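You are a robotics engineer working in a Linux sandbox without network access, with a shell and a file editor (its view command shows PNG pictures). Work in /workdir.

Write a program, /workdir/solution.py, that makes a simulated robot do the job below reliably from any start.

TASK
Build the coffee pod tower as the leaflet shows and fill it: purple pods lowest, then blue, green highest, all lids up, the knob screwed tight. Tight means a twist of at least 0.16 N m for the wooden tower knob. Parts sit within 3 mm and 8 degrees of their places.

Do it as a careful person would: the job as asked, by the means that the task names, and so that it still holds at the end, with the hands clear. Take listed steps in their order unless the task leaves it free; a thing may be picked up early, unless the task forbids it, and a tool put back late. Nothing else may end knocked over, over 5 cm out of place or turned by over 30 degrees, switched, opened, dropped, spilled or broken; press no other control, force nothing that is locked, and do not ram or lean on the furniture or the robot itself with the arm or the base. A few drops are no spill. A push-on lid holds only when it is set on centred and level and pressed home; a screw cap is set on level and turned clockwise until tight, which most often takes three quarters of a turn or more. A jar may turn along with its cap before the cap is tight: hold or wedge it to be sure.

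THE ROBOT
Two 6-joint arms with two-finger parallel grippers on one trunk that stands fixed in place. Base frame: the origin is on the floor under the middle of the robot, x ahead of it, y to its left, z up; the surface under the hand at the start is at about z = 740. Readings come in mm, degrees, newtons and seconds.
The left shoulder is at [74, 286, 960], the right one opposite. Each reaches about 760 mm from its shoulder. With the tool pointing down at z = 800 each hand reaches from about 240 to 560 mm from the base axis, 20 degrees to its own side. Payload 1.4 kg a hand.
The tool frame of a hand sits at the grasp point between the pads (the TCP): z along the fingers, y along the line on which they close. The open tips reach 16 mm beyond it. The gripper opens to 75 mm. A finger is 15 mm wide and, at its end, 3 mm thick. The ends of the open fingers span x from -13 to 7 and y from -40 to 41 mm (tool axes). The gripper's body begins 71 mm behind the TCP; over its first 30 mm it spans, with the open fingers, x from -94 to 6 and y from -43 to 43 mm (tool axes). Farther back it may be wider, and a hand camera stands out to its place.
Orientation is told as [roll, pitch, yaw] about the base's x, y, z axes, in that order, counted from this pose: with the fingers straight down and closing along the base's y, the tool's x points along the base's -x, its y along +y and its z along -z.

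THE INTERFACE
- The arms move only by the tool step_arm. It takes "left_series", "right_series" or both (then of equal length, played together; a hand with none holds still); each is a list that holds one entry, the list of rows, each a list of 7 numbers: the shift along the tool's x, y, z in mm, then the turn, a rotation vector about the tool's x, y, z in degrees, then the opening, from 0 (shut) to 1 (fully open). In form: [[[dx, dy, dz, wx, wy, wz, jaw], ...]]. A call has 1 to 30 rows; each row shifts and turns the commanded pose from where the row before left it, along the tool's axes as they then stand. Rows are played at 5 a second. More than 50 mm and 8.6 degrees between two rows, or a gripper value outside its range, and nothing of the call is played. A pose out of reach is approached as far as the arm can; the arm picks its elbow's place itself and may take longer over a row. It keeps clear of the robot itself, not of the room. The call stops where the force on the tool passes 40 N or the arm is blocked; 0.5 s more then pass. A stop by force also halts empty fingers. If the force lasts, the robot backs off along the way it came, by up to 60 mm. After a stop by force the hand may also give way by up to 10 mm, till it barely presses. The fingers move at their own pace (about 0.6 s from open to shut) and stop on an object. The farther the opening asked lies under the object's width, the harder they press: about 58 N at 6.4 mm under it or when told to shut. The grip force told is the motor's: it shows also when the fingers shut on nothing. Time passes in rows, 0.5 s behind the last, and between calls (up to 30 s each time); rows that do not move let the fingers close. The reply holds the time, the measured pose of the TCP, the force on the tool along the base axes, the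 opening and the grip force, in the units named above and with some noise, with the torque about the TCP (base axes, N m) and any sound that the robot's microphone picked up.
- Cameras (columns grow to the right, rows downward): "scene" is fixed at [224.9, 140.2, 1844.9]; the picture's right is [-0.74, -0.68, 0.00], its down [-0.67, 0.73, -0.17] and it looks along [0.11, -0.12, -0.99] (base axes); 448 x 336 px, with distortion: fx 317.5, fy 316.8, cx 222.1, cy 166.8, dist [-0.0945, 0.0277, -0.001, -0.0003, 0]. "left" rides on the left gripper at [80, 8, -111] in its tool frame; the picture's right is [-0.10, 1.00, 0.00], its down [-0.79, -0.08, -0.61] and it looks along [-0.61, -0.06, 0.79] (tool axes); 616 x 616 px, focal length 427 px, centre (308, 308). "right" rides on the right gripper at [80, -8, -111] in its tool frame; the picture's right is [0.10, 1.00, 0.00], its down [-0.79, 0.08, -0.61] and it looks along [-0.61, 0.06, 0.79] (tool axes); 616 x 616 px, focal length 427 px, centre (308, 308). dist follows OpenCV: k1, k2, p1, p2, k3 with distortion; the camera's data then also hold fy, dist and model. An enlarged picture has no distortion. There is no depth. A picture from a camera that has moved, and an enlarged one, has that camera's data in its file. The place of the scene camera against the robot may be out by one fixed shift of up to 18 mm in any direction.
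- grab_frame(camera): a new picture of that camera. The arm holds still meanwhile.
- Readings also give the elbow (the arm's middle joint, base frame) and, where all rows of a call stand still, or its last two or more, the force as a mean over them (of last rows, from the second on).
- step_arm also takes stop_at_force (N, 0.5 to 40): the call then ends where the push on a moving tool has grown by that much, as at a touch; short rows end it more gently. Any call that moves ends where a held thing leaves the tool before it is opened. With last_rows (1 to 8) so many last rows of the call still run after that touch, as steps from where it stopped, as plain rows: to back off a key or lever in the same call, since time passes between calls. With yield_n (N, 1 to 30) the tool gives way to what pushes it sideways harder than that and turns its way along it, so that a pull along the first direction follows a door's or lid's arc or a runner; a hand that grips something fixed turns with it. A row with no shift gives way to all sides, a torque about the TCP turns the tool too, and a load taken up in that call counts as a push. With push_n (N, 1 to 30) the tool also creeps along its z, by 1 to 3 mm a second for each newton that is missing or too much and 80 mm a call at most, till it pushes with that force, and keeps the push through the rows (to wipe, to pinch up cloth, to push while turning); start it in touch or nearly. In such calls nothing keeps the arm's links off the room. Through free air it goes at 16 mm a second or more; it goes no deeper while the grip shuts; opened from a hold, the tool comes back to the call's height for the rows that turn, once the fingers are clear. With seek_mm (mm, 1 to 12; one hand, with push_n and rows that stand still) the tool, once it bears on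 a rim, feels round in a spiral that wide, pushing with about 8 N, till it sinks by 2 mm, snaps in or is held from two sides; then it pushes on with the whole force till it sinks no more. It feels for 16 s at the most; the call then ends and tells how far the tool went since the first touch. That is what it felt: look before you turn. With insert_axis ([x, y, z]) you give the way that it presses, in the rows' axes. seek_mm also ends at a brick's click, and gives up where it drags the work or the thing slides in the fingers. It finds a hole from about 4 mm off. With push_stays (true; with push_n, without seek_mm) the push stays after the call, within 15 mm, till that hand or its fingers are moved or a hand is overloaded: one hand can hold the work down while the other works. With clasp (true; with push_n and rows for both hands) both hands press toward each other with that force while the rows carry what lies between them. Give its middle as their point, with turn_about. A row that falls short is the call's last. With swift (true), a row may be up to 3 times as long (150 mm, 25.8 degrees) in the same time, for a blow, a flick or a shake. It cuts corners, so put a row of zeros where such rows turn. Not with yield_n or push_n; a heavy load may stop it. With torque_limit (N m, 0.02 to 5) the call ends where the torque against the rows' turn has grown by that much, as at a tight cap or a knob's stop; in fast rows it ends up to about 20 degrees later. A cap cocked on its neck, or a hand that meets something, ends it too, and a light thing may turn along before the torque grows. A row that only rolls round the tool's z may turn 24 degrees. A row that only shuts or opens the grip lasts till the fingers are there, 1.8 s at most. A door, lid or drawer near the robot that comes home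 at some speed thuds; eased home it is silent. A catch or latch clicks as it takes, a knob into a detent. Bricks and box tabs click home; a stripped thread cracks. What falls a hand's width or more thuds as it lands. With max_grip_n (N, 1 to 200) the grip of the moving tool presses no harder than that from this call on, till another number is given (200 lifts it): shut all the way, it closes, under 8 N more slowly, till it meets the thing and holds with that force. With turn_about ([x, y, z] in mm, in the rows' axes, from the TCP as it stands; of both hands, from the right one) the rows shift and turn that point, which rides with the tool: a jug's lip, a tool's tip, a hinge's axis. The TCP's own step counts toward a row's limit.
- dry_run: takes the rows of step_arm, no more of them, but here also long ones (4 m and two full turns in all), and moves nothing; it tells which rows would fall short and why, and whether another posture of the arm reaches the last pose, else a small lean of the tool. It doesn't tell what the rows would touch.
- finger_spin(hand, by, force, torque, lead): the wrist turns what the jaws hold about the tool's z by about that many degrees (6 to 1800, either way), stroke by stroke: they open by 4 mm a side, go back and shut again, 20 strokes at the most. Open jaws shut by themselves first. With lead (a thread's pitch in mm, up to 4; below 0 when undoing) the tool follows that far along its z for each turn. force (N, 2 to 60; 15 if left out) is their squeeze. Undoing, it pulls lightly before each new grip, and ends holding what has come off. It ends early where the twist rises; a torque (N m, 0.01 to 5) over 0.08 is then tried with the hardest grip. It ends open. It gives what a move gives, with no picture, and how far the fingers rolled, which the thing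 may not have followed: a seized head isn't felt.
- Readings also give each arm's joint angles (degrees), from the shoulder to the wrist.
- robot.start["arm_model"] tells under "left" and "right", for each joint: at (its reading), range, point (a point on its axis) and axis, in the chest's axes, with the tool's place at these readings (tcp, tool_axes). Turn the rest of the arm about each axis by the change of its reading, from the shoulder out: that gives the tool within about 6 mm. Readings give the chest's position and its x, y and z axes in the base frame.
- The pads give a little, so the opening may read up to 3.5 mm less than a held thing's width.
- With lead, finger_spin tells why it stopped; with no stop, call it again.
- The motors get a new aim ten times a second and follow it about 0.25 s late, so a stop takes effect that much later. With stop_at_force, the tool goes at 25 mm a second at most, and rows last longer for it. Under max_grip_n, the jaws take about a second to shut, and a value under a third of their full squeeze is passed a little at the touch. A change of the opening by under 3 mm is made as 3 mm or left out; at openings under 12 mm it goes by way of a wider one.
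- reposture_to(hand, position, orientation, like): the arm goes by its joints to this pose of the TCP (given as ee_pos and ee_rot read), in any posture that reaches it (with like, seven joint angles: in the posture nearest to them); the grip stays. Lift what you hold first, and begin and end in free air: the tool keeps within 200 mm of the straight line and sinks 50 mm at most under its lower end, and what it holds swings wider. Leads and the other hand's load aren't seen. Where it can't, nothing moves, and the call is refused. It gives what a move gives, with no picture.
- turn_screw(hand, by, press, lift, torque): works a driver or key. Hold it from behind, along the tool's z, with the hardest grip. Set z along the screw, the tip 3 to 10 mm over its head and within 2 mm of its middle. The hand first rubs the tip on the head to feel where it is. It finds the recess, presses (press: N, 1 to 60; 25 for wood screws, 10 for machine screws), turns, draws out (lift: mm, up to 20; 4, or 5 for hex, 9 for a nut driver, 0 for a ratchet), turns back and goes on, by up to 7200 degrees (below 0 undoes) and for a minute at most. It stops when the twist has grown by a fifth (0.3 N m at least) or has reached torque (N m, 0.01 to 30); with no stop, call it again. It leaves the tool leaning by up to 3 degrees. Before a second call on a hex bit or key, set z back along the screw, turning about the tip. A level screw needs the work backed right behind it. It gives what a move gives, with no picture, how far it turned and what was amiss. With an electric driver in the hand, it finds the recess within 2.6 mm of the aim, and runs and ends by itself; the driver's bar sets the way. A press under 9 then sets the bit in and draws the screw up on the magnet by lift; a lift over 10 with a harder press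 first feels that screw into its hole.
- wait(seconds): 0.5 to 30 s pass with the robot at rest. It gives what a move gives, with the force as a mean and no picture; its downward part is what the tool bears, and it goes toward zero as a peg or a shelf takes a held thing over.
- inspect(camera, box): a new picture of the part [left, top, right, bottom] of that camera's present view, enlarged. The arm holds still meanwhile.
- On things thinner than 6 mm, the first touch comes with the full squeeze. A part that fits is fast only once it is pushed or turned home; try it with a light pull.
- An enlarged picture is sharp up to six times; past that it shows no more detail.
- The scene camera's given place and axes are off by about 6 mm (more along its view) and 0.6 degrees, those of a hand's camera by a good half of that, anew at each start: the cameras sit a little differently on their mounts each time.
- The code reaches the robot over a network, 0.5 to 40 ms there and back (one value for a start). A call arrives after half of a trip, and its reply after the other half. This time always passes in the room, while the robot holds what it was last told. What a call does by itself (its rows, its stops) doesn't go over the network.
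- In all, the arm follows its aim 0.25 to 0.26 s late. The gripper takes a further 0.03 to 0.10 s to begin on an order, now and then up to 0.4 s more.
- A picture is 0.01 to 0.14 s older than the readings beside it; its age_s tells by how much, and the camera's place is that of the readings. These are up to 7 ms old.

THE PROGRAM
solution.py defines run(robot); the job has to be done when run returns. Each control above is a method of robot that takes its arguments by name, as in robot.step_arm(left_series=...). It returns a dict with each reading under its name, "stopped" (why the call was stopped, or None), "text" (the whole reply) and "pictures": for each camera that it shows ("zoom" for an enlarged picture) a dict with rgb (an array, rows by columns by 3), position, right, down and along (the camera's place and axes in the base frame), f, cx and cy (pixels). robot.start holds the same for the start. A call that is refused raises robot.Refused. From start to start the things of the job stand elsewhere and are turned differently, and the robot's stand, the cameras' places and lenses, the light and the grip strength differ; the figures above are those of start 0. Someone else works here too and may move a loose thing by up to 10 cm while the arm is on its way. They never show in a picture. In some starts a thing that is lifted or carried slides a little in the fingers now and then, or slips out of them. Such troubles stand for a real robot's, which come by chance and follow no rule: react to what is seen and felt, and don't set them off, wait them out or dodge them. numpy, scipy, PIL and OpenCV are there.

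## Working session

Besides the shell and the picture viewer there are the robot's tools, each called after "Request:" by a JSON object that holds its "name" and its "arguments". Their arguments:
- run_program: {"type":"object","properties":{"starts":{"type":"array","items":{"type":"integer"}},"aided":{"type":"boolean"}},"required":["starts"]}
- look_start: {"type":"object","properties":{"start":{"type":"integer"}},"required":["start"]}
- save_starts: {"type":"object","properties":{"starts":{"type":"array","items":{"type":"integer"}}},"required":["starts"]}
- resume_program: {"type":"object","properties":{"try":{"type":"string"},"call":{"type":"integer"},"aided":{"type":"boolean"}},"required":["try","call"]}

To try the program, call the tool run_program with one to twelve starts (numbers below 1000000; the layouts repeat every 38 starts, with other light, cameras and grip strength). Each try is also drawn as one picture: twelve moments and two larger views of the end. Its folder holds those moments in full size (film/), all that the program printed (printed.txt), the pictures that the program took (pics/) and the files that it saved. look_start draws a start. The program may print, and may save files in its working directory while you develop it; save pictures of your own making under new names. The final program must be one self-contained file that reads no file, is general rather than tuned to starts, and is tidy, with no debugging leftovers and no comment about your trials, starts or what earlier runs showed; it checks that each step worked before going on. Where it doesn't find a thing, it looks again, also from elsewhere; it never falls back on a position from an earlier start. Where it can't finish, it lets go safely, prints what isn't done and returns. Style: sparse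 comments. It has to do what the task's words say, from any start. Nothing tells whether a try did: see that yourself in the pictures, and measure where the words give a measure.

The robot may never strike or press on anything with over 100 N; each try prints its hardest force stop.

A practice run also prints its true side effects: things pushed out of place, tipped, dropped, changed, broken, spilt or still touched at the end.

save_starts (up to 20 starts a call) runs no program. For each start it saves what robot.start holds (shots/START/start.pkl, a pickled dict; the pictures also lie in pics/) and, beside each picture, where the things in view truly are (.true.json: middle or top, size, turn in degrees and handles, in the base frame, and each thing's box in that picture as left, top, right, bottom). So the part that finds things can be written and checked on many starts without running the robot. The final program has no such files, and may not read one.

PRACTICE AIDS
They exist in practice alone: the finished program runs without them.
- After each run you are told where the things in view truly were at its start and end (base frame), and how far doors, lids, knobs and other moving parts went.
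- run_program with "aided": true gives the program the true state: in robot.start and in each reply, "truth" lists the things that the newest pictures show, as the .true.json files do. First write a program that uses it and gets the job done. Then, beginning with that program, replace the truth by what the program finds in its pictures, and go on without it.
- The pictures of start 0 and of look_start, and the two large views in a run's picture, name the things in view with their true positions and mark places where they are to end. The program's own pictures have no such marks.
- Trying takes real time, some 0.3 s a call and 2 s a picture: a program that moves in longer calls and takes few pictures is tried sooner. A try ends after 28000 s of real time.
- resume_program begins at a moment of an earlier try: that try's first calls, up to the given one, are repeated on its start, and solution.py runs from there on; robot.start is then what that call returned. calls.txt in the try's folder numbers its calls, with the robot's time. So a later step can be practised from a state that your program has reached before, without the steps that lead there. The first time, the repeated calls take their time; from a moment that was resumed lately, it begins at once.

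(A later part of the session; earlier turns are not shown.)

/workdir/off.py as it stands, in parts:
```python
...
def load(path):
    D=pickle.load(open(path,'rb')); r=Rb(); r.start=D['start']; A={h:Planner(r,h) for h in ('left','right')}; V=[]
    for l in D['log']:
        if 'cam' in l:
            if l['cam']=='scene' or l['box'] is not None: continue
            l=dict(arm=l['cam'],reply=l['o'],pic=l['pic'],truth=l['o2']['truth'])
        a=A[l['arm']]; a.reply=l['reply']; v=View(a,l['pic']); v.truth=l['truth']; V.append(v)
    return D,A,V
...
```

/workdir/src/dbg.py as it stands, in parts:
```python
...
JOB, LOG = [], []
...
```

Request:
{"name": "resume_program", "arguments": {"try": "028_start6", "call": 501, "aided": true}}

```text
start 6: the program ran to its end; ended at 2098 s after 1326 calls; force stops 0; side effects: none; picture: runs/030_start6/film.png
truly, at the start (base frame, mm): pod tower foot middle [502.0, 200.0, 851.0], turned -82.0 degrees; black tier middle [561.0, 558.0, 755.0], turned -90.0 degrees; purple pod middle [389.0, 72.0, 766.0], turned 95.0 degrees; purple pod middle [425.0, -32.0, 766.0], turned -21.0 degrees; purple pod middle [422.0, -190.0, 766.0], turned 49.0 degrees; purple pod middle [594.0, -93.0, 766.0], turned 112.0 degrees; chrome sleeve middle [583.0, 17.0, 764.0], turned -91.0 degrees; black tier middle [561.0, 386.0, 755.0], turned -90.0 degrees; blue pod middle [321.0, -188.0, 766.0], turned -3.0 degrees; blue pod middle [356.0, 152.0, 762.0], turned 136.0 degrees; blue pod middle [504.0, -33.0, 766.0], turned 74.0 degrees; blue pod middle [544.0, -271.0, 762.0], turned -41.0 degrees; chrome sleeve middle [514.0, -183.0, 764.0], turned -28.0 degrees; black tier middle [389.0, 386.0, 755.0], turned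 -90.0 degrees; green pod middle [346.0, -31.0, 766.0], turned -41.0 degrees; green pod middle [334.0, -275.0, 762.0], turned -13.0 degrees
truly, at the end (base frame, mm): pod tower foot middle [374.0, 204.0, 851.0], turned -125.0 degrees; black tier middle [374.0, 203.0, 891.0], turned -121.0 degrees; purple pod middle [424.0, 212.0, 782.0], turned 97.0 degrees; purple pod middle [326.0, 195.0, 782.0], turned 45.0 degrees; purple pod middle [365.0, 252.0, 782.0], turned 91.0 degrees; black tier middle [374.0, 204.0, 829.0], turned -122.0 degrees; blue pod middle [326.0, 192.0, 844.0], turned -37.0 degrees; blue pod middle [424.0, 215.0, 844.0], turned 164.0 degrees; blue pod middle [363.0, 253.0, 844.0], turned 71.0 degrees; blue pod middle [320.0, -248.0, 765.0], turned 153.0 degrees; black tier middle [374.0, 204.0, 767.0], turned -126.0 degrees; green pod middle [424.0, 216.0, 906.0], turned -14.0 degrees; green pod middle [327.0, 191.0, 906.0], turned 37.0 degrees; green pod middle [362.0, 251.0, 906.0], turned 106.0 degrees; green pod middle [387.0, 155.0, 906.0], turned -169.0 degrees; chrome sleeve middle [374.0, 204.0, 922.0], turned 32.0 degrees
[state 2 tower 6 call 537 view 2] Trying again: out of reach
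[state 17 tower 12 call 828 view 27] Trying again: the sleeve is not where it was
[state 25 tower 12 call 928 view 39] Trying again: stopped in row 4 (right hand): the held thing left the tool; the commanded pose is now the measured one
[state 36 tower 15 call 1140 view 59] Trying again: the green pod has been moved
[state 43 tower 18 call 1255 view 69] Trying again: the sleeve has been moved
[(-1, -0.1, 0.08), (-2, -0.2, 0.1), (-3, -0.6, 0.24), (-4, -1.1, 0.29), (-5, -1.9, 0.36), (-6, -2.9, 0.37), (-7, -3.9, 0.35), (-8, -4.6, 0.38), (-9, -5.1, 0.43), (-10, -5.9, 0.49), (-11, -6.5, 0.57), (-12, -7.2, 0.65), (-13, -7.5, 0.69), (-14, -8.4, 0.69), (-15, -9.3, 0.8), (-16, -9.8, 0.83), (-17, -11.1, 0.78), (-18, -11.9, 0.88), (-19, -13.3, 0.79), (-20, -13.9, 0.88), (-21, -15.4, 0.71), (-22, -15.8, 0.86), (-23, -17.0, 0.79), (-24, -17.8, 0.87), (-25, -18.8, 0.86), (-26, -19.8, 0.81), (-27, -20.7, 0.84), (-28, -21.7, 0.9), (-29, -22.5, 0.85), (-30, -24.1, 0.8), (-31, -25.0, 0.82), (-32, -26.0, 0.8), (-33, -27.2, 0.8), (-34, -27.8, 0.81), (-35, -29.0, 0.78), (-36, -29.9, 0.8), (-37, -30.7, 0.78), (-38, -32.1, 0.72), (-39, -33.1, 0.76), (-40, -34.7, 0.68), (-41, -35.6, 0.67), (-42, -36.9, 0.67), (-43, -38.0, 0.66), (-44, -38.4, 0.69), (-44, -38.5, 0.66), (-43, -38.5, 0.57), (-42, -38.5, 0.46), (-41, -38.5, 0.24), (-40, -38.4, 0.12), (-39, -38.3, 0.03), (-38, -38.1, -0.14), (-37, -38.1, -0.2), (-36, -37.7, -0.23), (-35, -37.1, -0.22), (-34, -36.1, -0.22), (-33, -34.9, -0.27), (-32, -34.0, -0.25), (-31, -33.2, -0.25), (-30, -32.2, -0.28), (-29, -31.1, -0.24), (-28, -30.2, -0.21), (-27, -28.9, -0.2), (-26, -27.9, -0.25), (-25, -26.8, -0.15), (-24, -25.7, -0.16), (-23, -24.7, -0.18), (-22, -23.9, -0.14), (-21, -22.5, -0.21), (-20, -21.6, -0.17), (-19, -20.7, -0.17), (-18, -19.6, -0.18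), (-17, -18.5, -0.11), (-16, -17.3, -0.08), (-15, -16.3, -0.11), (-14, -14.8, -0.06), (-13, -14.1, -0.07), (-12, -13.1, -0.08), (-11, -12.0, -0.04)]
calls 1827 views 104 time 2098.2 cpu 72 tower 21
```

```bash
cd /workdir && grep "^##" runs/030_start6/spy.txt | grep -v "sink\|slide\|follow\|align\|gauge\|post\|enter\|exact\|lower" | cut -c1-260 | head -150
```

```text
## STATE 0 tower 6 call 501 t 0 cpu 1
## > lay (left)
## STATE 1 tower 6 call 511 t 659.7 cpu 1
## > hunt (<sleeve [354.9 466.7 742.4] lean 2.2 yaw 49.5>)
## view 0 [ 28.2 322.  908.    1.3  -0. ]
## STATE 2 tower 6 call 514 t 663.1 cpu 2
## > add (sleeve)
## > take (plan(4.6 left <sleeve [356.6 467.  742. ] lean 0.1 yaw -0.0> [ 29.3 338.8 779.7   0.7 -20. ] (33, (0, 0, 5), 36, 15, 19.1)))
## view 1 [ 29.3 338.8 829.7   0.7 -20. ]
## > put (left, (<sleeve [375.5 207.  778. ] lean 0.0 yaw 73.9>), True)
## > sight (left, [ 373.8  207.4 1020.   -20.   -19.6], <sleeve [375.5 207.  778. ] lean 0.0 yaw 73.9>)
## ! sight Trouble('out of reach')
## ! put Trouble('out of reach')
## ! add Trouble('out of reach')
## STATE 3 tower 6 call 537 t 689.5 cpu 2
## > lay (left)
## STATE 4 tower 6 call 548 t 701.4 cpu 3
## > hunt (<sleeve [345.2 499.3 741.6] lean 0.5 yaw 10.2>)
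## view 2 [ 36.1 331.  908.  -46.2  -0. ]
## STATE 5 tower 6 call 551 t 705.2 cpu 3
## > add (sleeve)
## > take (plan(4.6 left <sleeve [344.6 497.4 742. ] lean 0.2 yaw -0.0> [ 34.7 344.7 779.7  -4.7 -20. ] (33, (0, 0, 5), 36, 15, 19.1)))
## view 3 [ 34.7 344.7 829.7  -4.7 -20. ]
## > put (left, (<sleeve [375.5 207.  778. ] lean 0.0 yaw 73.9>), True)
## > sight (left, [ 373.2  207.9 1019.4  -20.   -19.8], <sleeve [375.5 207.  778. ] lean 0.0 yaw 73.9>)
## view 4 [  -2.9  341.2 1019.4  -17.1  -19.8]
## view 5 [ -30.3  331.4 1019.4   10.3  -19.8]
## view 6 [ -16.4  326.7 1019.4   -3.6  -19.8]
## < sight [-0.5  0.5  0. ]
## STATE 6 tower 6 call 601 t 749.9 cpu 4
## > confirm (<sleeve [375.5 207.  778. ] lean 0.0 yaw 73.9>)
## view 7 [-17.9 284.  976.5   1.4 -10. ]
## > perch (view, <sleeve [375.5 207.  778. ] lean 0.0 yaw 73.9>)
## < perch <sleeve [373.2 206.3 778.4] lean 0.2 yaw 73.9>
## < confirm True
## STATE 7 tower 7 call 604 t 751.9 cpu 4
## > add (tier)
## > take (plan(6.2 left <tier [558.5 397.6 743.3] lean 0.1 yaw 1.5> [ 16.1 479.1 763.1 -44.6 -40. ] (3, (7, 0, 16), 56, 200, 44.2)))
## view 8 [ 10.3 507.8 833.8   0.8 -10. ]
## view 9 [ 16.  477.7 812.2 -44.6 -40. ]
## > put (left, (<tier [375.5 207.  818. ] lean 0.0 yaw 73.9>), True)
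## > sight (left, [ 350.   252.1 1003.8  313.9  -40.4], <tier [375.5 207.  818. ] lean 0.0 yaw 73.9>)
## view 10 [   1.2  347.9 1003.8  -47.3  -40.4]
## view 11 [ -24.   254.5 1003.8  -22.1  -40.4]
## view 12 [  -9.4  294.1 1003.8  -36.7  -40.4]
## < sight [1.3 0.  0. ]
## > square (left, [350.2 253.5 838.7], R, 962.68)
## STATE 8 tower 7 call 672 t 811.5 cpu 5
## > confirm (<tier [375.5 207.  818. ] lean 0.0 yaw 73.9>)
## view 13 [-17.8 289.2 949.9   1.4 -20. ]
## > perch (view, <tier [375.5 207.  818. ] lean 0.0 yaw 73.9>)
## < perch <tier [376.6 206.7 818.3] lean 0.1 yaw 73.8>
## < confirm True
## STATE 9 tower 8 call 675 t 813.9 cpu 6
## > add (blue pod)
## > take (plan(4.5 left <blue pod [ 346. -100.  744.] lean 0.0 yaw 0.0> [-54.3 490.1 786.7 -25.7 -10. ] (43, (-2, 0, 0), 64, 12, 49.6)))
## view 14 [-54.3 490.1 836.7 -25.7 -10. ]
## > put (left, (<blue pod [352.5 250.5 822. ] lean 0.0 yaw 0.0>, <blue pod [332.7 182.5 822. ] lean 0.0 yaw 0.0>, <blue pod [400.8 162.8 822. ] lean 0.0 yaw 0.0>, <blue pod [420.5 230.8 822. ] lean 0.0 yaw 0.0>), True)
## view 15 [-11.  365.1 892.7  21.  -10.2]
## STATE 10 tower 8 call 708 t 850.1 cpu 9
## > confirm (<blue pod [420.5 230.8 822. ] lean 0.0 yaw 0.0>)
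## view 16 [-11.  365.6 892.3  20.7 -10.1]
## > perch (view, <blue pod [420.5 230.8 822. ] lean 0.0 yaw 0.0>)
## < perch <blue pod [420.9 230.9 822.2] lean 0.1 yaw 0.0>
## < confirm True
## STATE 11 tower 9 call 710 t 850.8 cpu 9
## > add (blue pod)
## > take (plan(6.5 left <blue pod [510.5 -21.8 743. ] lean 0.1 yaw 0.1> [-35.5 552.3 784.7 -14.5 -40. ] (43, (-2, 0, 0), 64, 12, 49.6)))
## view 17 [-35.5 552.3 834.8 -14.5 -40. ]
## > put (left, (<blue pod [352.5 250.5 822. ] lean 0.0 yaw 0.0>, <blue pod [332.7 182.5 822. ] lean 0.0 yaw 0.0>, <blue pod [400.8 162.8 822. ] lean 0.0 yaw 0.0>), True)
## view 18 [ -9.5 296.3 891.1 -30.5 -40.6]
## STATE 12 tower 9 call 746 t 889.1 cpu 11
## > confirm (<blue pod [352.5 250.5 822. ] lean 0.0 yaw 0.0>)
## view 19 [ -9.5 296.  891.1 -30.6 -40.5]
## > perch (view, <blue pod [352.5 250.5 822. ] lean 0.0 yaw 0.0>)
## < perch <blue pod [353.3 250.6 822. ] lean 0.1 yaw 0.0>
## < confirm True
## STATE 13 tower 10 call 748 t 889.8 cpu 11
## > add (blue pod)
## > take (plan(6.6 right <blue pod [ 330.5 -180.6  743.6] lean 0.3 yaw -0.0> [ 23.6 294.5 785.4  36.4 -40. ] (43, (-2, 0, 0), 64, 12, 49.6)))
## view 20 [ 23.6 294.5 835.4  36.4 -40. ]
## > put (right, (<blue pod [332.7 182.5 822. ] lean 0.0 yaw 0.0>, <blue pod [400.8 162.8 822. ] lean 0.0 yaw 0.0>), True)
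## view 21 [ 60.6 552.7 895.1 -20.6 -39.9]
## STATE 14 tower 10 call 783 t 933.1 cpu 13
## > confirm (<blue pod [332.7 182.5 822. ] lean 0.0 yaw 0.0>)
## view 22 [ 60.8 555.  894.  -20.8 -40.1]
## > perch (view, <blue pod [332.7 182.5 822. ] lean 0.0 yaw 0.0>)
## < perch <blue pod [331.7 183.1 822.5] lean 0.4 yaw -0.0>
## < confirm True
## STATE 15 tower 11 call 785 t 933.8 cpu 13
## > add (blue pod)
## > take (plan(9.3 right <blue pod [ 552.6 -258.3  742.1] lean 1.0 yaw -0.1> [  4.8 493.5 783.8  -4.8 -40. ] (43, (-2, 0, 0), 64, 12, 49.6)))
## view 23 [  4.8 493.5 833.8  -4.8 -40. ]
## > put (right, (<blue pod [400.8 162.8 822. ] lean 0.0 yaw 0.0>), True)
## view 24 [ 53.5 573.1 892.9  36.5 -40.3]
## STATE 16 tower 11 call 820 t 969.5 cpu 14
## > confirm (<blue pod [400.8 162.8 822. ] lean 0.0 yaw 0.0>)
## view 25 [ 54.  574.5 892.2  35.8 -40.1]
## > perch (view, <blue pod [400.8 162.8 822. ] lean 0.0 yaw 0.0>)
## < perch <blue pod [401.4 163.4 822.2] lean 0.3 yaw -0.0>
## < confirm True
## STATE 17 tower 12 call 822 t 970.3 cpu 14
## > add (sleeve)
## > relay ((<sleeve [ 524.1 -172.9  743. ] lean 0.2 yaw -0.0>, <sleeve [ 576.  -167.9  743. ] lean 0.1 yaw 0.1>), (<sleeve [376.6 206.7 840. ] lean 0.0 yaw 73.8>))
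## < relay (plan(5.0 right <sleeve [ 524.1 -172.9  743. ] lean 0.2 yaw -0.0> [ 15.3 479.6 780.7   4.7 -20. ] (33, (0, 0, 5), 36, 15, 19.1)), <sleeve [418.  44. 744.] lean 0.0 yaw -0.0>)
## > take (plan(5.0 right <sleeve [ 524.1 -172.9  743. ] lean 0.2 yaw -0.0> [ 15.3 479.6 780.7   4.7 -20. ] (33, (0, 0, 5), 36, 15, 19.1)))
## view 26 [ 15.3 479.6 830.7   4.7 -20. ]
## ! take Trouble('the sleeve is not where it was')
## ! add Trouble('the sleeve is not where it was')
## STATE 18 tower 12 call 828 t 978.6 cpu 15
## > hunt (<sleeve [ 524.1 -172.9  743. ] lean 0.2 yaw -0.0>)
## view 27 [ 12.9 488.  904.4  15.7 -10. ]
##    tumbled [(array([ 539.1, -200.4,  753.3]), 84, 0.86), (array([ 538.9, -199.8,  752.9]), 90, 0.84), (array([ 583.3, -165.9,  754.7]), 114, 0.44), (array([ 703.5, -119. ,  764. ]), 169, 0.41)]
## > examine (<sleeve [ 529.1 -183.2  751.4] lean 84.4 yaw -38.2>)
## view 28 [ 10.6 469.7 833.3  46.1 -20. ]
## view 29 [ 14.1 480.6 833.3 -47.4 -20. ]
##    tumbled [(array([ 541.1, -197.3,  752.9]), 86, 0.78), (array([ 541.1, -197.1,  752.6]), 94, 0.74), (array([ 544.9, -191.4,  756.5]), 79, 0.43), (array([ 544.6, -212.9,  757.4]), 83, 0.28)]
##    tumbled [(array([ 541. , -197.6,  753.3]), 88, 0.76), (array([ 540.4, -198. ,  753. ]), 88, 0.58), (array([ 545.6, -204.5,  754.1]), 84, 0.38), (array([ 536.2, -183.1,  767.1]), 53, 0.34)]
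## < examine <sleeve [ 552.3 -214.2  752.3] lean 87.9 yaw -168.8>
## STATE 19 tower 12 call 838 t 991.6 cpu 18
## > stand_up (<sleeve [ 552.3 -214.2  752.3] lean 87.9 yaw -168.8>)
## > take (plan(24.0 right <sleeve [ 552.3 -214.2  752.3] lean 87.9 yaw -168.8> [ 13.5 486.9 760.9 -69.5 -30. ] (31, (1, 0, 8), 36, 15, 19.1)))
## view 30 [ 13.5 486.9 810.9 -69.5 -30. ]
## STATE 20 tower 12 call 852 t 1006.7 cpu 19
## > lay (right)
## STATE 21 tower 12 call 862 t 1019.5 cpu 19
## > hunt (<sleeve [ 363.6 -153.5  753.5] lean 82.0 yaw -126.0>)
## view 31 [ 26.  313.3 910.8  14.8   0. ]
##    tumbled [(array([ 346.1, -163. ,  753.5]), 97, 0.75), (array([ 345.6, -162.4,  754.1]), 84, 0.68), (array([345.9, -46.3, 807.9]), 47, 0.53), (array([ 336.3, -231.7,  755. ]), 86, 0.51)]
## > examine (<sleeve [ 365.2 -157.5  756.1] lean 97.4 yaw 14.9>)
## view 32 [ 23.8 297.6 833.5  46.8 -20. ]
## view 33 [ 29.3 308.7 833.5 -48.7 -20. ]
##    tumbled [(array([ 347.5, -158.8,  750.6]), 91, 0.88), (array([ 346.7, -160.1,  752.4]), 88, 0.76), (array([ 343.7, -169.6,  766.9]), 41, 0.3), (array([ 346.8, -153.7,  753.1]), 79, 0.3)]
##    tumbled [(array([ 347.7, -160.8,  751.9]), 95, 0.82), (array([ 346.3, -161. ,  752.8]), 88, 0.8), (array([ 336. , -159.7,  764.8]), 44, 0.48), (array([ 352.1, -159.2,  751.8]), 74, 0.39)]
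## < examine <sleeve [ 365.2 -154.1  752.3] lean 88.1 yaw 131.2>
## STATE 22 tower 12 call 871 t 1032.7 cpu 24
## > stand_up (<sleeve [ 365.2 -154.1  752.3] lean 88.1 yaw 131.2>)
## > take (plan(14.6 right <sleeve [ 365.2 -154.1  752.3] lean 88.1 yaw 131.2> [ 25.8 324.5 758.9  -6.2 -45. ] (9, (1, 0, 8), 36, 15, 19.1)))
## view 34 [ 25.8 324.5 808.9  -6.2 -45. ]
## STATE 23 tower 12 call 890 t 1054.5 cpu 26
## > lay (right)
## STATE 24 tower 12 call 900 t 1064.8 cpu 26
## > hunt (<sleeve [ 402.1 -177.1  752.8] lean 82.4 yaw 167.7>)
## view 35 [ 20.  339.8 910.8  14.8   0. ]
##    tumbled [(array([ 383.9, -182.9,  753.8]), 82, 0.83), (array([ 383.2, -183.2,  754.4]), 89, 0.75), (array([350.4, -48.4, 809.4]), 44, 0.54), (array([ 334.6, -229.3,  755. ]), 83, 0.5)]
## > examine (<sleeve [ 364.8 -188.2  751.1] lean 82.2 yaw -33.1>)
## view 36 [ 18.2 324.8 833.7  46.6 -20. ]
## view 37 [ 23.3 335.8 833.7 -48.4 -20. ]
##    tumbled [(array([ 386.2, -182. ,  751.7]), 95, 0.8), (array([ 384.7, -183.5,  753.4]), 89, 0.7), (array([ 389.4, -180.9,  751.8]), 70, 0.44), (array([ 389.5, -181. ,  756. ]), 87, 0.32)]
##    tumbled [(array([ 386.1, -183.3,  752. ]), 99, 0.86), (array([ 384.6, -183.5,  752.5]), 88, 0.84), (array([ 368.9, -180.1,  765.4]), 47, 0.45), (array([ 376.2, -176.9,  765. ]), 46, 0.33)]
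```

View /workdir/runs/030_start6/film.png

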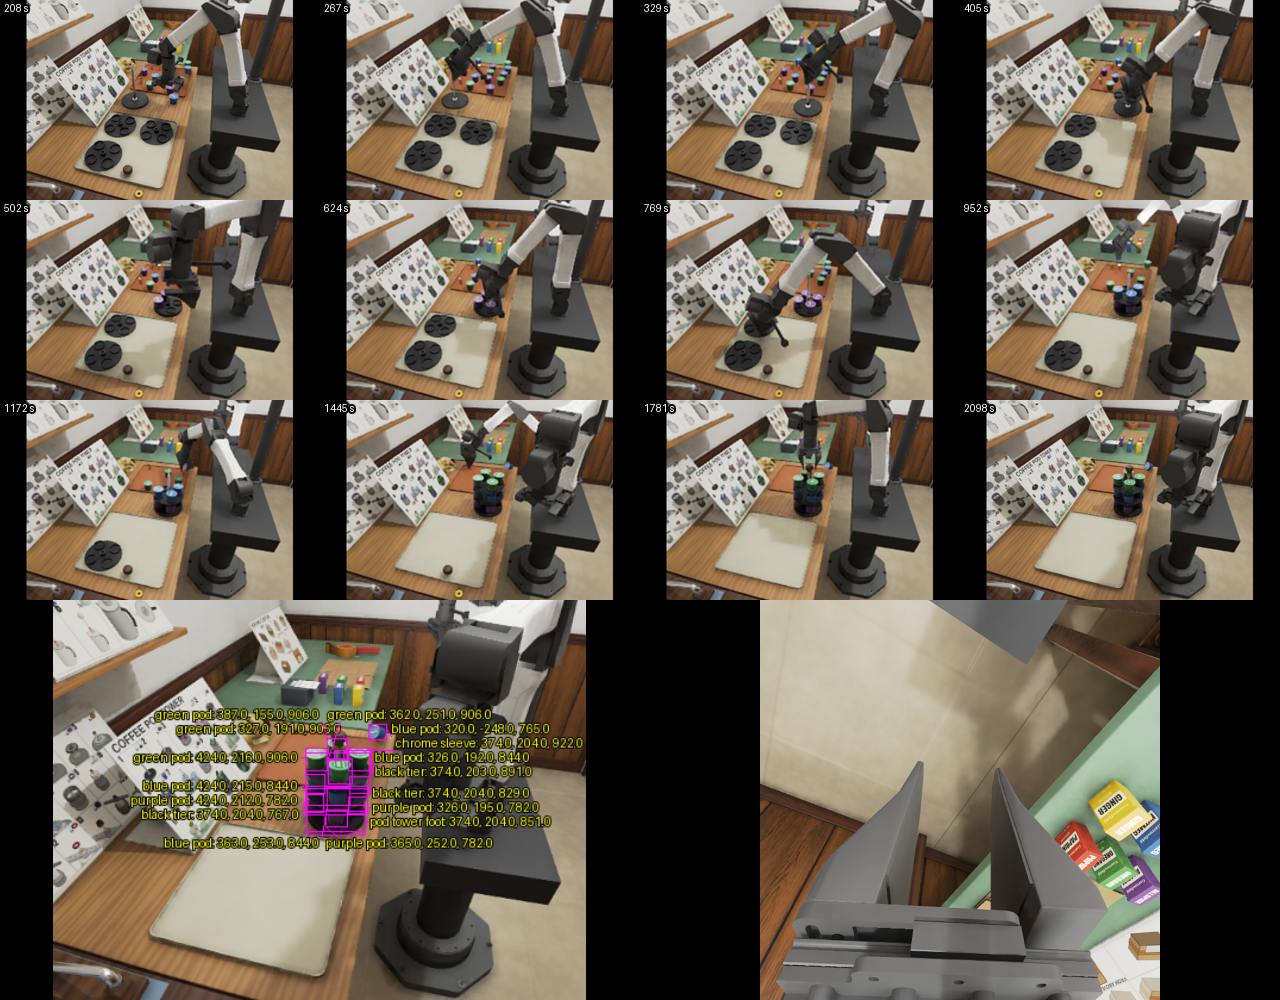

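```bash
cd /workdir && grep "^##" runs/030_start6/spy.txt | grep -v "sink\|slide\|follow\|align\|gauge\|post\|enter\|exact\|lower\|perch" | cut -c1-230 | sed -n 137,215p; cat > tr.py <<'E'
import pickle,sys,glob,numpy as np
run=glob.glob(f'/workdir/runs/{sys.argv[1]}*')[0]; LOG,ST=pickle.load(open(run+'/log.pkl','rb'))
key=sys.argv[2]; a,b=(int(x) for x in sys.argv[3:5]) if len(sys.argv)>3 else (0,9999)
for k,l in enumerate(LOG):
    if a<=k<=b: print(k,l['n'],l['arm'][0],[(*np.round(t['centre']).astype(int).tolist(),round(t['tilt'])) for t in l['truth'] if key in t['name']])
E
python tr.py 030 "blue" 20 60; python tr.py 030 sleeve 0 45
```

```text
##    tumbled [(array([ 386.2, -182. ,  751.7]), 95, 0.8), (array([ 384.7, -183.5,  753.4]), 89, 0.7), (array([ 389.4, -180.9,  751.8]), 70, 0.44), (array([ 389.5, -181. ,  756. ]), 87, 0.32)]
##    tumbled [(array([ 386.1, -183.3,  752. ]), 99, 0.86), (array([ 384.6, -183.5,  752.5]), 88, 0.84), (array([ 368.9, -180.1,  765.4]), 47, 0.45), (array([ 376.2, -176.9,  765. ]), 46, 0.33)]
## < examine <sleeve [ 404.  -176.5  752.8] lean 89.8 yaw -71.3>
## STATE 25 tower 12 call 909 t 1078.2 cpu 31
## > stand_up (<sleeve [ 404.  -176.5  752.8] lean 89.8 yaw -71.3>)
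## > take (plan(13.2 right <sleeve [ 404.  -176.5  752.8] lean 89.8 yaw -71.3> [ 19.8 330.3 759.7  -0.4 -40. ] (31, (1, 0, 8), 36, 15, 19.1)))
## view 38 [ 19.8 330.2 809.7  -0.4 -40. ]
## ! take Trouble('stopped in row 4 (right hand): the held thing left the tool; the commanded pose is now the measured one')
## ! stand_up Trouble('stopped in row 4 (right hand): the held thing left the tool; the commanded pose is now the measured one')
## STATE 26 tower 12 call 928 t 1099.1 cpu 33
## > hunt (<sleeve [ 378.7 -186.1  744. ] lean 0.0 yaw 0.0>)
## view 39 [ 19.9 314.7 910.8  14.8   0. ]
##    tumbled [(array([ 378.9, -182.9,  753.7]), 78, 0.91), (array([ 380.1, -182.1,  750.1]), 94, 0.76), (array([358.3, -29.8, 799.7]), 82, 0.6), (array([ 432.3, -111.3,  807.5]), 40, 0.59)]
## > examine (<sleeve [ 360.2 -188.5  749.5] lean 77.8 yaw 31.8>)
## view 40 [ 18.5 320.1 833.7  46.7 -20. ]
## view 41 [ 23.6 331.1 833.7 -48.4 -20. ]
##    tumbled [(array([ 381.4, -180.8,  749.9]), 94, 0.84), (array([ 379.3, -184.1,  754.1]), 88, 0.75), (array([ 383.7, -180.7,  751.3]), 69, 0.39), (array([ 374.8, -190.1,  765. ]), 38, 0.32)]
##    tumbled [(array([ 381.3, -183.4,  751.7]), 98, 0.87), (array([ 379.8, -183.7,  752.2]), 89, 0.76), (array([ 364.7, -179.7,  765.5]), 50, 0.47), (array([ 367.4, -179.8,  767. ]), 48, 0.4)]
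## < examine <sleeve [ 398.4 -176.7  752.8] lean 89.4 yaw -77.4>
## STATE 27 tower 12 call 938 t 1114.1 cpu 38
## > stand_up (<sleeve [ 398.4 -176.7  752.8] lean 89.4 yaw -77.4>)
## > take (plan(12.4 right <sleeve [ 398.4 -176.7  752.8] lean 89.4 yaw -77.4> [ 20.1 324.9 759.9  -0.6 -40. ] (31, (1, 0, 8), 36, 15, 19.1)))
## view 42 [ 20.1 324.9 809.9  -0.6 -40. ]
## STATE 28 tower 12 call 956 t 1134.3 cpu 40
## > lay (right)
## STATE 29 tower 12 call 971 t 1149.3 cpu 41
## > hunt (<sleeve [ 348.6 -149.7  750.8] lean 12.5 yaw 145.4>)
## view 43 [ 29.9 305.8 910.8 -17.5   0. ]
## STATE 30 tower 12 call 974 t 1153.6 cpu 41
## > add (sleeve)
## > take (plan(6.0 left <sleeve [ 350.7 -150.1  742. ] lean 0.0 yaw -0.0> [-57.1 534.3 779.7  -2.9 -20. ] (33, (0, 0, 5), 36, 15, 19.1)))
## view 44 [-57.1 534.2 829.7  -2.9 -20. ]
## > put (left, (<sleeve [376.6 206.7 840. ] lean 0.0 yaw 73.8>), True)
## > sight (left, [ 374.2  207.6 1017.8  -20.   -19.8], <sleeve [376.6 206.7 840. ] lean 0.0 yaw 73.8>)
## view 45 [  -2.9  342.2 1017.9  -17.1  -19.8]
## view 46 [ -30.3  332.4 1017.9   10.3  -19.8]
## view 47 [ -16.4  327.7 1017.9   -3.6  -19.8]
## < sight [-0. -0.  0.]
## STATE 31 tower 12 call 1025 t 1208.4 cpu 43
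## > confirm (<sleeve [376.6 206.7 840. ] lean 0.0 yaw 73.8>)
## view 48 [-17.7 310.1 995.2   1.3 -10. ]
## < confirm True
## STATE 32 tower 13 call 1028 t 1210.2 cpu 43
## > add (tier)
## > take (plan(5.8 left <tier [555.  569.4 742.6] lean 0.0 yaw -88.7> [ 26.9 513.9 762.4 -10.6 -40. ] (3, (7, 0, 16), 56, 200, 44.2)))
## view 49 [ 27.8 549.4 831.9   0.7 -20. ]
## view 50 [ 26.8 511.8 811.9 -10.5 -40. ]
## > put (left, (<tier [376.6 206.7 880. ] lean 0.0 yaw 73.8>), True)
## > sight (left, [ 331.5  182.5 1004.1  358.9  -40.5], <tier [376.6 206.7 880. ] lean 0.0 yaw 73.8>)
## view 51 [  -7.8  275.8 1004.1    6.7  -40.5]
## view 52 [ -36.2  334.7 1004.1   35.1  -40.5]
## view 53 [ -23.4  296.  1004.1   22.3  -40.5]
## < sight [-1.   0.3  0. ]
## > square (left, [330.4 182.6 900.6], R, 962.63)
## STATE 33 tower 13 call 1094 t 1268.8 cpu 44
## > confirm (<tier [376.6 206.7 880. ] lean 0.0 yaw 73.8>)
## view 54 [ -17.7  310.1 1017.2    1.3  -10. ]
## < confirm True
## STATE 34 tower 14 call 1097 t 1271.3 cpu 45
## > add (green pod)
## > take (plan(3.7 left <green pod [364.5 -18.5 743.3] lean 0.3 yaw -0.0> [-46.3 439.1 785.9  -3.7 -10. ] (43, (-2, 0, 0), 64, 12, 49.6)))
## view 55 [-46.3 439.1 836.   -3.7 -10. ]
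## > put (left, (<green pod [351.7 250.3 884. ] lean 0.0 yaw 0.0>, <green pod [332.7 182.1 884. ] lean 0.0 yaw 0.0>, <green pod [400.9 163.1 884. ] lean 0.0 yaw 0.0>, <green pod [419.9 231.3 884. ] lean 0.0 yaw 0.0>), True)
## view 56 [-10.8 363.7 955.3   0.8 -10.3]
## STATE 35 tower 14 call 1132 t 1306.8 cpu 47
## > confirm (<green pod [419.9 231.3 884. ] lean 0.0 yaw 0.0>)
## view 57 [-10.8 364.4 955.3   0.5 -10.3]
## < confirm True
## STATE 36 tower 15 call 1134 t 1307.5 cpu 48
## > add (green pod)
## > take (plan(5.2 left <green pod [515.9  71.1 742.8] lean 0.6 yaw -0.1> [-26.8 508.5 785.2  26.8 -20. ] (43, (-2, 0, 0), 64, 12, 49.6)))
## view 58 [-26.8 508.4 835.2  26.8 -20. ]
## ! take Trouble('the green pod has been moved')
## ! add Trouble('the green pod has been moved')
## STATE 37 tower 15 call 1140 t 1315.3 cpu 49
## > add (green pod)
## > take (plan(5.3 left <green pod [524.6  75.5 742. ] lean 0.4 yaw 0.0> [-25.9 514.7 784.3  25.9 -20. ] (43, (-2, 0, 0), 64, 12, 49.6)))
## view 59 [-25.9 514.7 834.4  25.9 -20. ]
## > put (left, (<green pod [351.7 250.3 884. ] lean 0.0 yaw 0.0>, <green pod [332.7 182.1 884. ] lean 0.0 yaw 0.0>, <green pod [400.9 163.1 884. ] lean 0.0 yaw 0.0>), True)
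20 755 r [(321, -188, 766, 0), (421, 224, 844, 0), (354, 245, 844, 0), (544, -271, 762, 0)]
21 771 r [(332, 175, 875, 0), (421, 224, 844, 0), (354, 245, 844, 0), (544, -271, 762, 0)]
22 785 r [(331, 179, 844, 0), (421, 224, 844, 0), (354, 245, 844, 0), (544, -271, 762, 0)]
23 790 r [(331, 179, 844, 0), (421, 224, 844, 0), (354, 245, 844, 0), (544, -271, 762, 0)]
24 806 r [(331, 179, 844, 0), (421, 224, 844, 0), (354, 245, 844, 0), (402, 153, 876, 0)]
25 822 r [(331, 179, 844, 0), (420, 225, 844, 0), (353, 245, 844, 0), (399, 158, 844, 0)]
26 828 r [(332, 177, 844, 0), (420, 224, 844, 0), (352, 246, 844, 0), (501, -188, 796, 12)]
27 832 r [(332, 177, 844, 0), (420, 224, 844, 0), (352, 246, 844, 0), (311, -253, 765, 64)]
28 835 r [(332, 177, 844, 0), (420, 224, 844, 0), (352, 246, 844, 0), (311, -253, 765, 64)]
29 838 r [(332, 177, 844, 0), (420, 224, 844, 0), (352, 246, 844, 0), (311, -253, 765, 64)]
30 842 r [(332, 177, 844, 0), (420, 224, 844, 0), (352, 246, 844, 0), (311, -253, 765, 64)]
31 865 r [(332, 177, 844, 0), (420, 224, 844, 0), (352, 246, 844, 0), (311, -253, 765, 64)]
32 868 r [(332, 177, 844, 0), (420, 224, 844, 0), (352, 246, 844, 0), (311, -253, 765, 64)]
33 871 r [(332, 177, 844, 0), (420, 224, 844, 0), (352, 246, 844, 0), (311, -253, 765, 64)]
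34 875 r [(332, 177, 844, 0), (420, 224, 844, 0), (352, 246, 844, 0), (311, -253, 765, 64)]
35 903 r [(332, 177, 844, 0), (420, 224, 844, 0), (352, 246, 844, 0), (312, -252, 765, 64)]
36 906 r [(332, 177, 844, 0), (420, 224, 844, 0), (352, 246, 844, 0), (312, -252, 765, 64)]
37 909 r [(332, 177, 844, 0), (420, 224, 844, 0), (352, 246, 844, 0), (312, -252, 765, 64)]
38 913 r [(332, 177, 844, 0), (420, 224, 844, 0), (352, 246, 844, 0), (312, -252, 765, 64)]
39 932 r [(332, 177, 844, 0), (420, 224, 844, 0), (352, 246, 844, 0), (316, -250, 765, 64)]
40 935 r [(332, 177, 844, 0), (420, 224, 844, 0), (352, 246, 844, 0), (316, -250, 765, 64)]
41 938 r [(332, 177, 844, 0), (420, 224, 844, 0), (352, 246, 844, 0), (316, -250, 765, 64)]
42 942 r [(332, 177, 844, 0), (420, 224, 844, 0), (352, 246, 844, 0), (316, -250, 765, 64)]
43 974 r [(332, 177, 844, 0), (420, 224, 844, 0), (352, 246, 844, 0), (320, -248, 765, 63)]
44 981 l [(332, 177, 844, 0), (420, 224, 844, 0), (352, 246, 844, 0), (320, -248, 765, 63)]
45 996 l [(332, 177, 844, 0), (420, 224, 844, 0), (352, 246, 844, 0), (320, -248, 765, 63)]
46 1000 l [(332, 177, 844, 0), (420, 224, 844, 0), (352, 246, 844, 0), (320, -248, 765, 63)]
47 1003 l [(332, 177, 844, 0), (420, 224, 844, 0), (352, 246, 844, 0), (320, -248, 765, 63)]
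48 1028 l [(332, 177, 844, 0), (420, 224, 844, 0), (352, 246, 844, 0), (320, -248, 765, 63)]
49 1032 l [(332, 177, 844, 0), (420, 224, 844, 0), (352, 246, 844, 0), (320, -248, 765, 63)]
50 1037 l [(332, 177, 844, 0), (420, 224, 844, 0), (352, 246, 844, 0), (320, -248, 765, 63)]
51 1053 l [(332, 177, 844, 0), (420, 224, 844, 0), (352, 246, 844, 0), (320, -248, 765, 63)]
52 1057 l [(332, 177, 844, 0), (420, 224, 844, 0), (352, 246, 844, 0), (320, -248, 765, 63)]
53 1060 l [(332, 177, 844, 0), (420, 224, 844, 0), (352, 246, 844, 0), (320, -248, 765, 63)]
54 1097 l [(332, 177, 844, 0), (420, 224, 844, 0), (352, 246, 844, 0), (320, -248, 765, 63)]
55 1103 l [(332, 177, 844, 0), (420, 224, 844, 0), (352, 246, 844, 0), (320, -248, 765, 63)]
56 1119 l [(332, 177, 844, 0), (420, 224, 844, 0), (352, 246, 844, 0), (320, -248, 765, 63)]
57 1134 l [(332, 177, 844, 0), (420, 224, 844, 0), (352, 246, 844, 0), (320, -248, 765, 63)]
58 1140 l [(332, 177, 844, 0), (420, 224, 844, 0), (352, 246, 844, 0), (320, -248, 765, 63)]
59 1145 l [(332, 177, 844, 0), (420, 224, 844, 0), (352, 246, 844, 0), (320, -248, 765, 63)]
60 1160 l [(332, 177, 844, 0), (420, 224, 844, 0), (352, 246, 844, 0), (320, -248, 765, 63)]
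0 514 l [(360, 463, 764, 0), (514, -183, 764, 0), (567, -182, 764, 0)]
1 520 l [(360, 463, 764, 0), (514, -183, 764, 0), (567, -182, 764, 0)]
2 551 l [(349, 493, 764, 0), (514, -183, 764, 0), (567, -182, 764, 0)]
3 556 l [(349, 493, 764, 0), (514, -183, 764, 0), (567, -182, 764, 0)]
4 571 l [(401, 278, 1006, 0), (514, -183, 764, 0)]
5 575 l [(343, 127, 1008, 0), (514, -183, 764, 0)]
6 578 l [(371, 202, 1004, 1), (514, -183, 764, 0)]
7 604 l [(375, 200, 798, 0), (514, -183, 764, 0)]
8 608 l [(375, 200, 798, 0), (514, -183, 764, 0), (567, -182, 764, 0)]
9 612 l [(375, 200, 798, 0), (514, -183, 764, 0), (567, -182, 764, 0)]
10 628 l [(375, 200, 798, 0), (514, -183, 764, 0)]
11 631 l [(375, 200, 798, 0), (514, -183, 764, 0)]
12 634 l [(375, 200, 798, 0), (514, -183, 764, 0)]
13 675 l [(375, 200, 798, 0), (514, -183, 764, 0)]
14 679 l [(375, 200, 798, 0), (514, -183, 764, 0)]
15 695 l [(375, 200, 798, 0), (514, -183, 764, 0), (567, -182, 764, 0)]
16 710 l [(375, 200, 798, 0), (514, -183, 764, 0), (567, -182, 764, 0)]
17 715 l [(375, 200, 798, 0), (514, -183, 764, 0)]
18 731 l [(375, 200, 798, 0), (514, -183, 764, 0)]
19 748 l [(375, 200, 798, 0), (514, -183, 764, 0)]
20 755 r [(375, 200, 798, 0), (514, -183, 764, 0)]
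21 771 r [(375, 200, 798, 0), (514, -183, 764, 0)]
22 785 r [(375, 200, 798, 0), (514, -183, 764, 0)]
23 790 r [(375, 200, 798, 0), (514, -183, 764, 0)]
24 806 r [(375, 200, 798, 0), (514, -183, 764, 0)]
25 822 r [(375, 200, 798, 0), (514, -183, 764, 0)]
26 828 r [(375, 200, 798, 0), (530, -209, 754, 90)]
27 832 r [(375, 200, 798, 0), (530, -209, 754, 90)]
28 835 r [(375, 200, 798, 0), (530, -209, 754, 90)]
29 838 r [(375, 200, 798, 0), (530, -209, 754, 90)]
30 842 r [(375, 200, 798, 0), (530, -209, 754, 90)]
31 865 r [(375, 200, 798, 0), (336, -168, 754, 90)]
32 868 r [(375, 200, 798, 0), (336, -168, 754, 90)]
33 871 r [(375, 200, 798, 0), (336, -168, 754, 90)]
34 875 r [(375, 200, 798, 0), (336, -168, 754, 90)]
35 903 r [(375, 200, 798, 0), (374, -191, 754, 90)]
36 906 r [(375, 200, 798, 0), (374, -191, 754, 90)]
37 909 r [(375, 200, 798, 0), (374, -191, 754, 90)]
38 913 r [(375, 200, 798, 0), (374, -191, 754, 90)]
39 932 r [(375, 200, 798, 0), (369, -191, 754, 90)]
40 935 r [(375, 200, 798, 0), (369, -191, 754, 90)]
41 938 r [(375, 200, 798, 0), (369, -191, 754, 90)]
42 942 r [(375, 200, 798, 0), (369, -191, 754, 90)]
43 974 r [(375, 200, 798, 0), (341, -157, 764, 180)]
44 981 l [(375, 200, 798, 0), (341, -157, 764, 180)]
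45 996 l [(375, 200, 798, 0), (404, 275, 1007, 179)]
```

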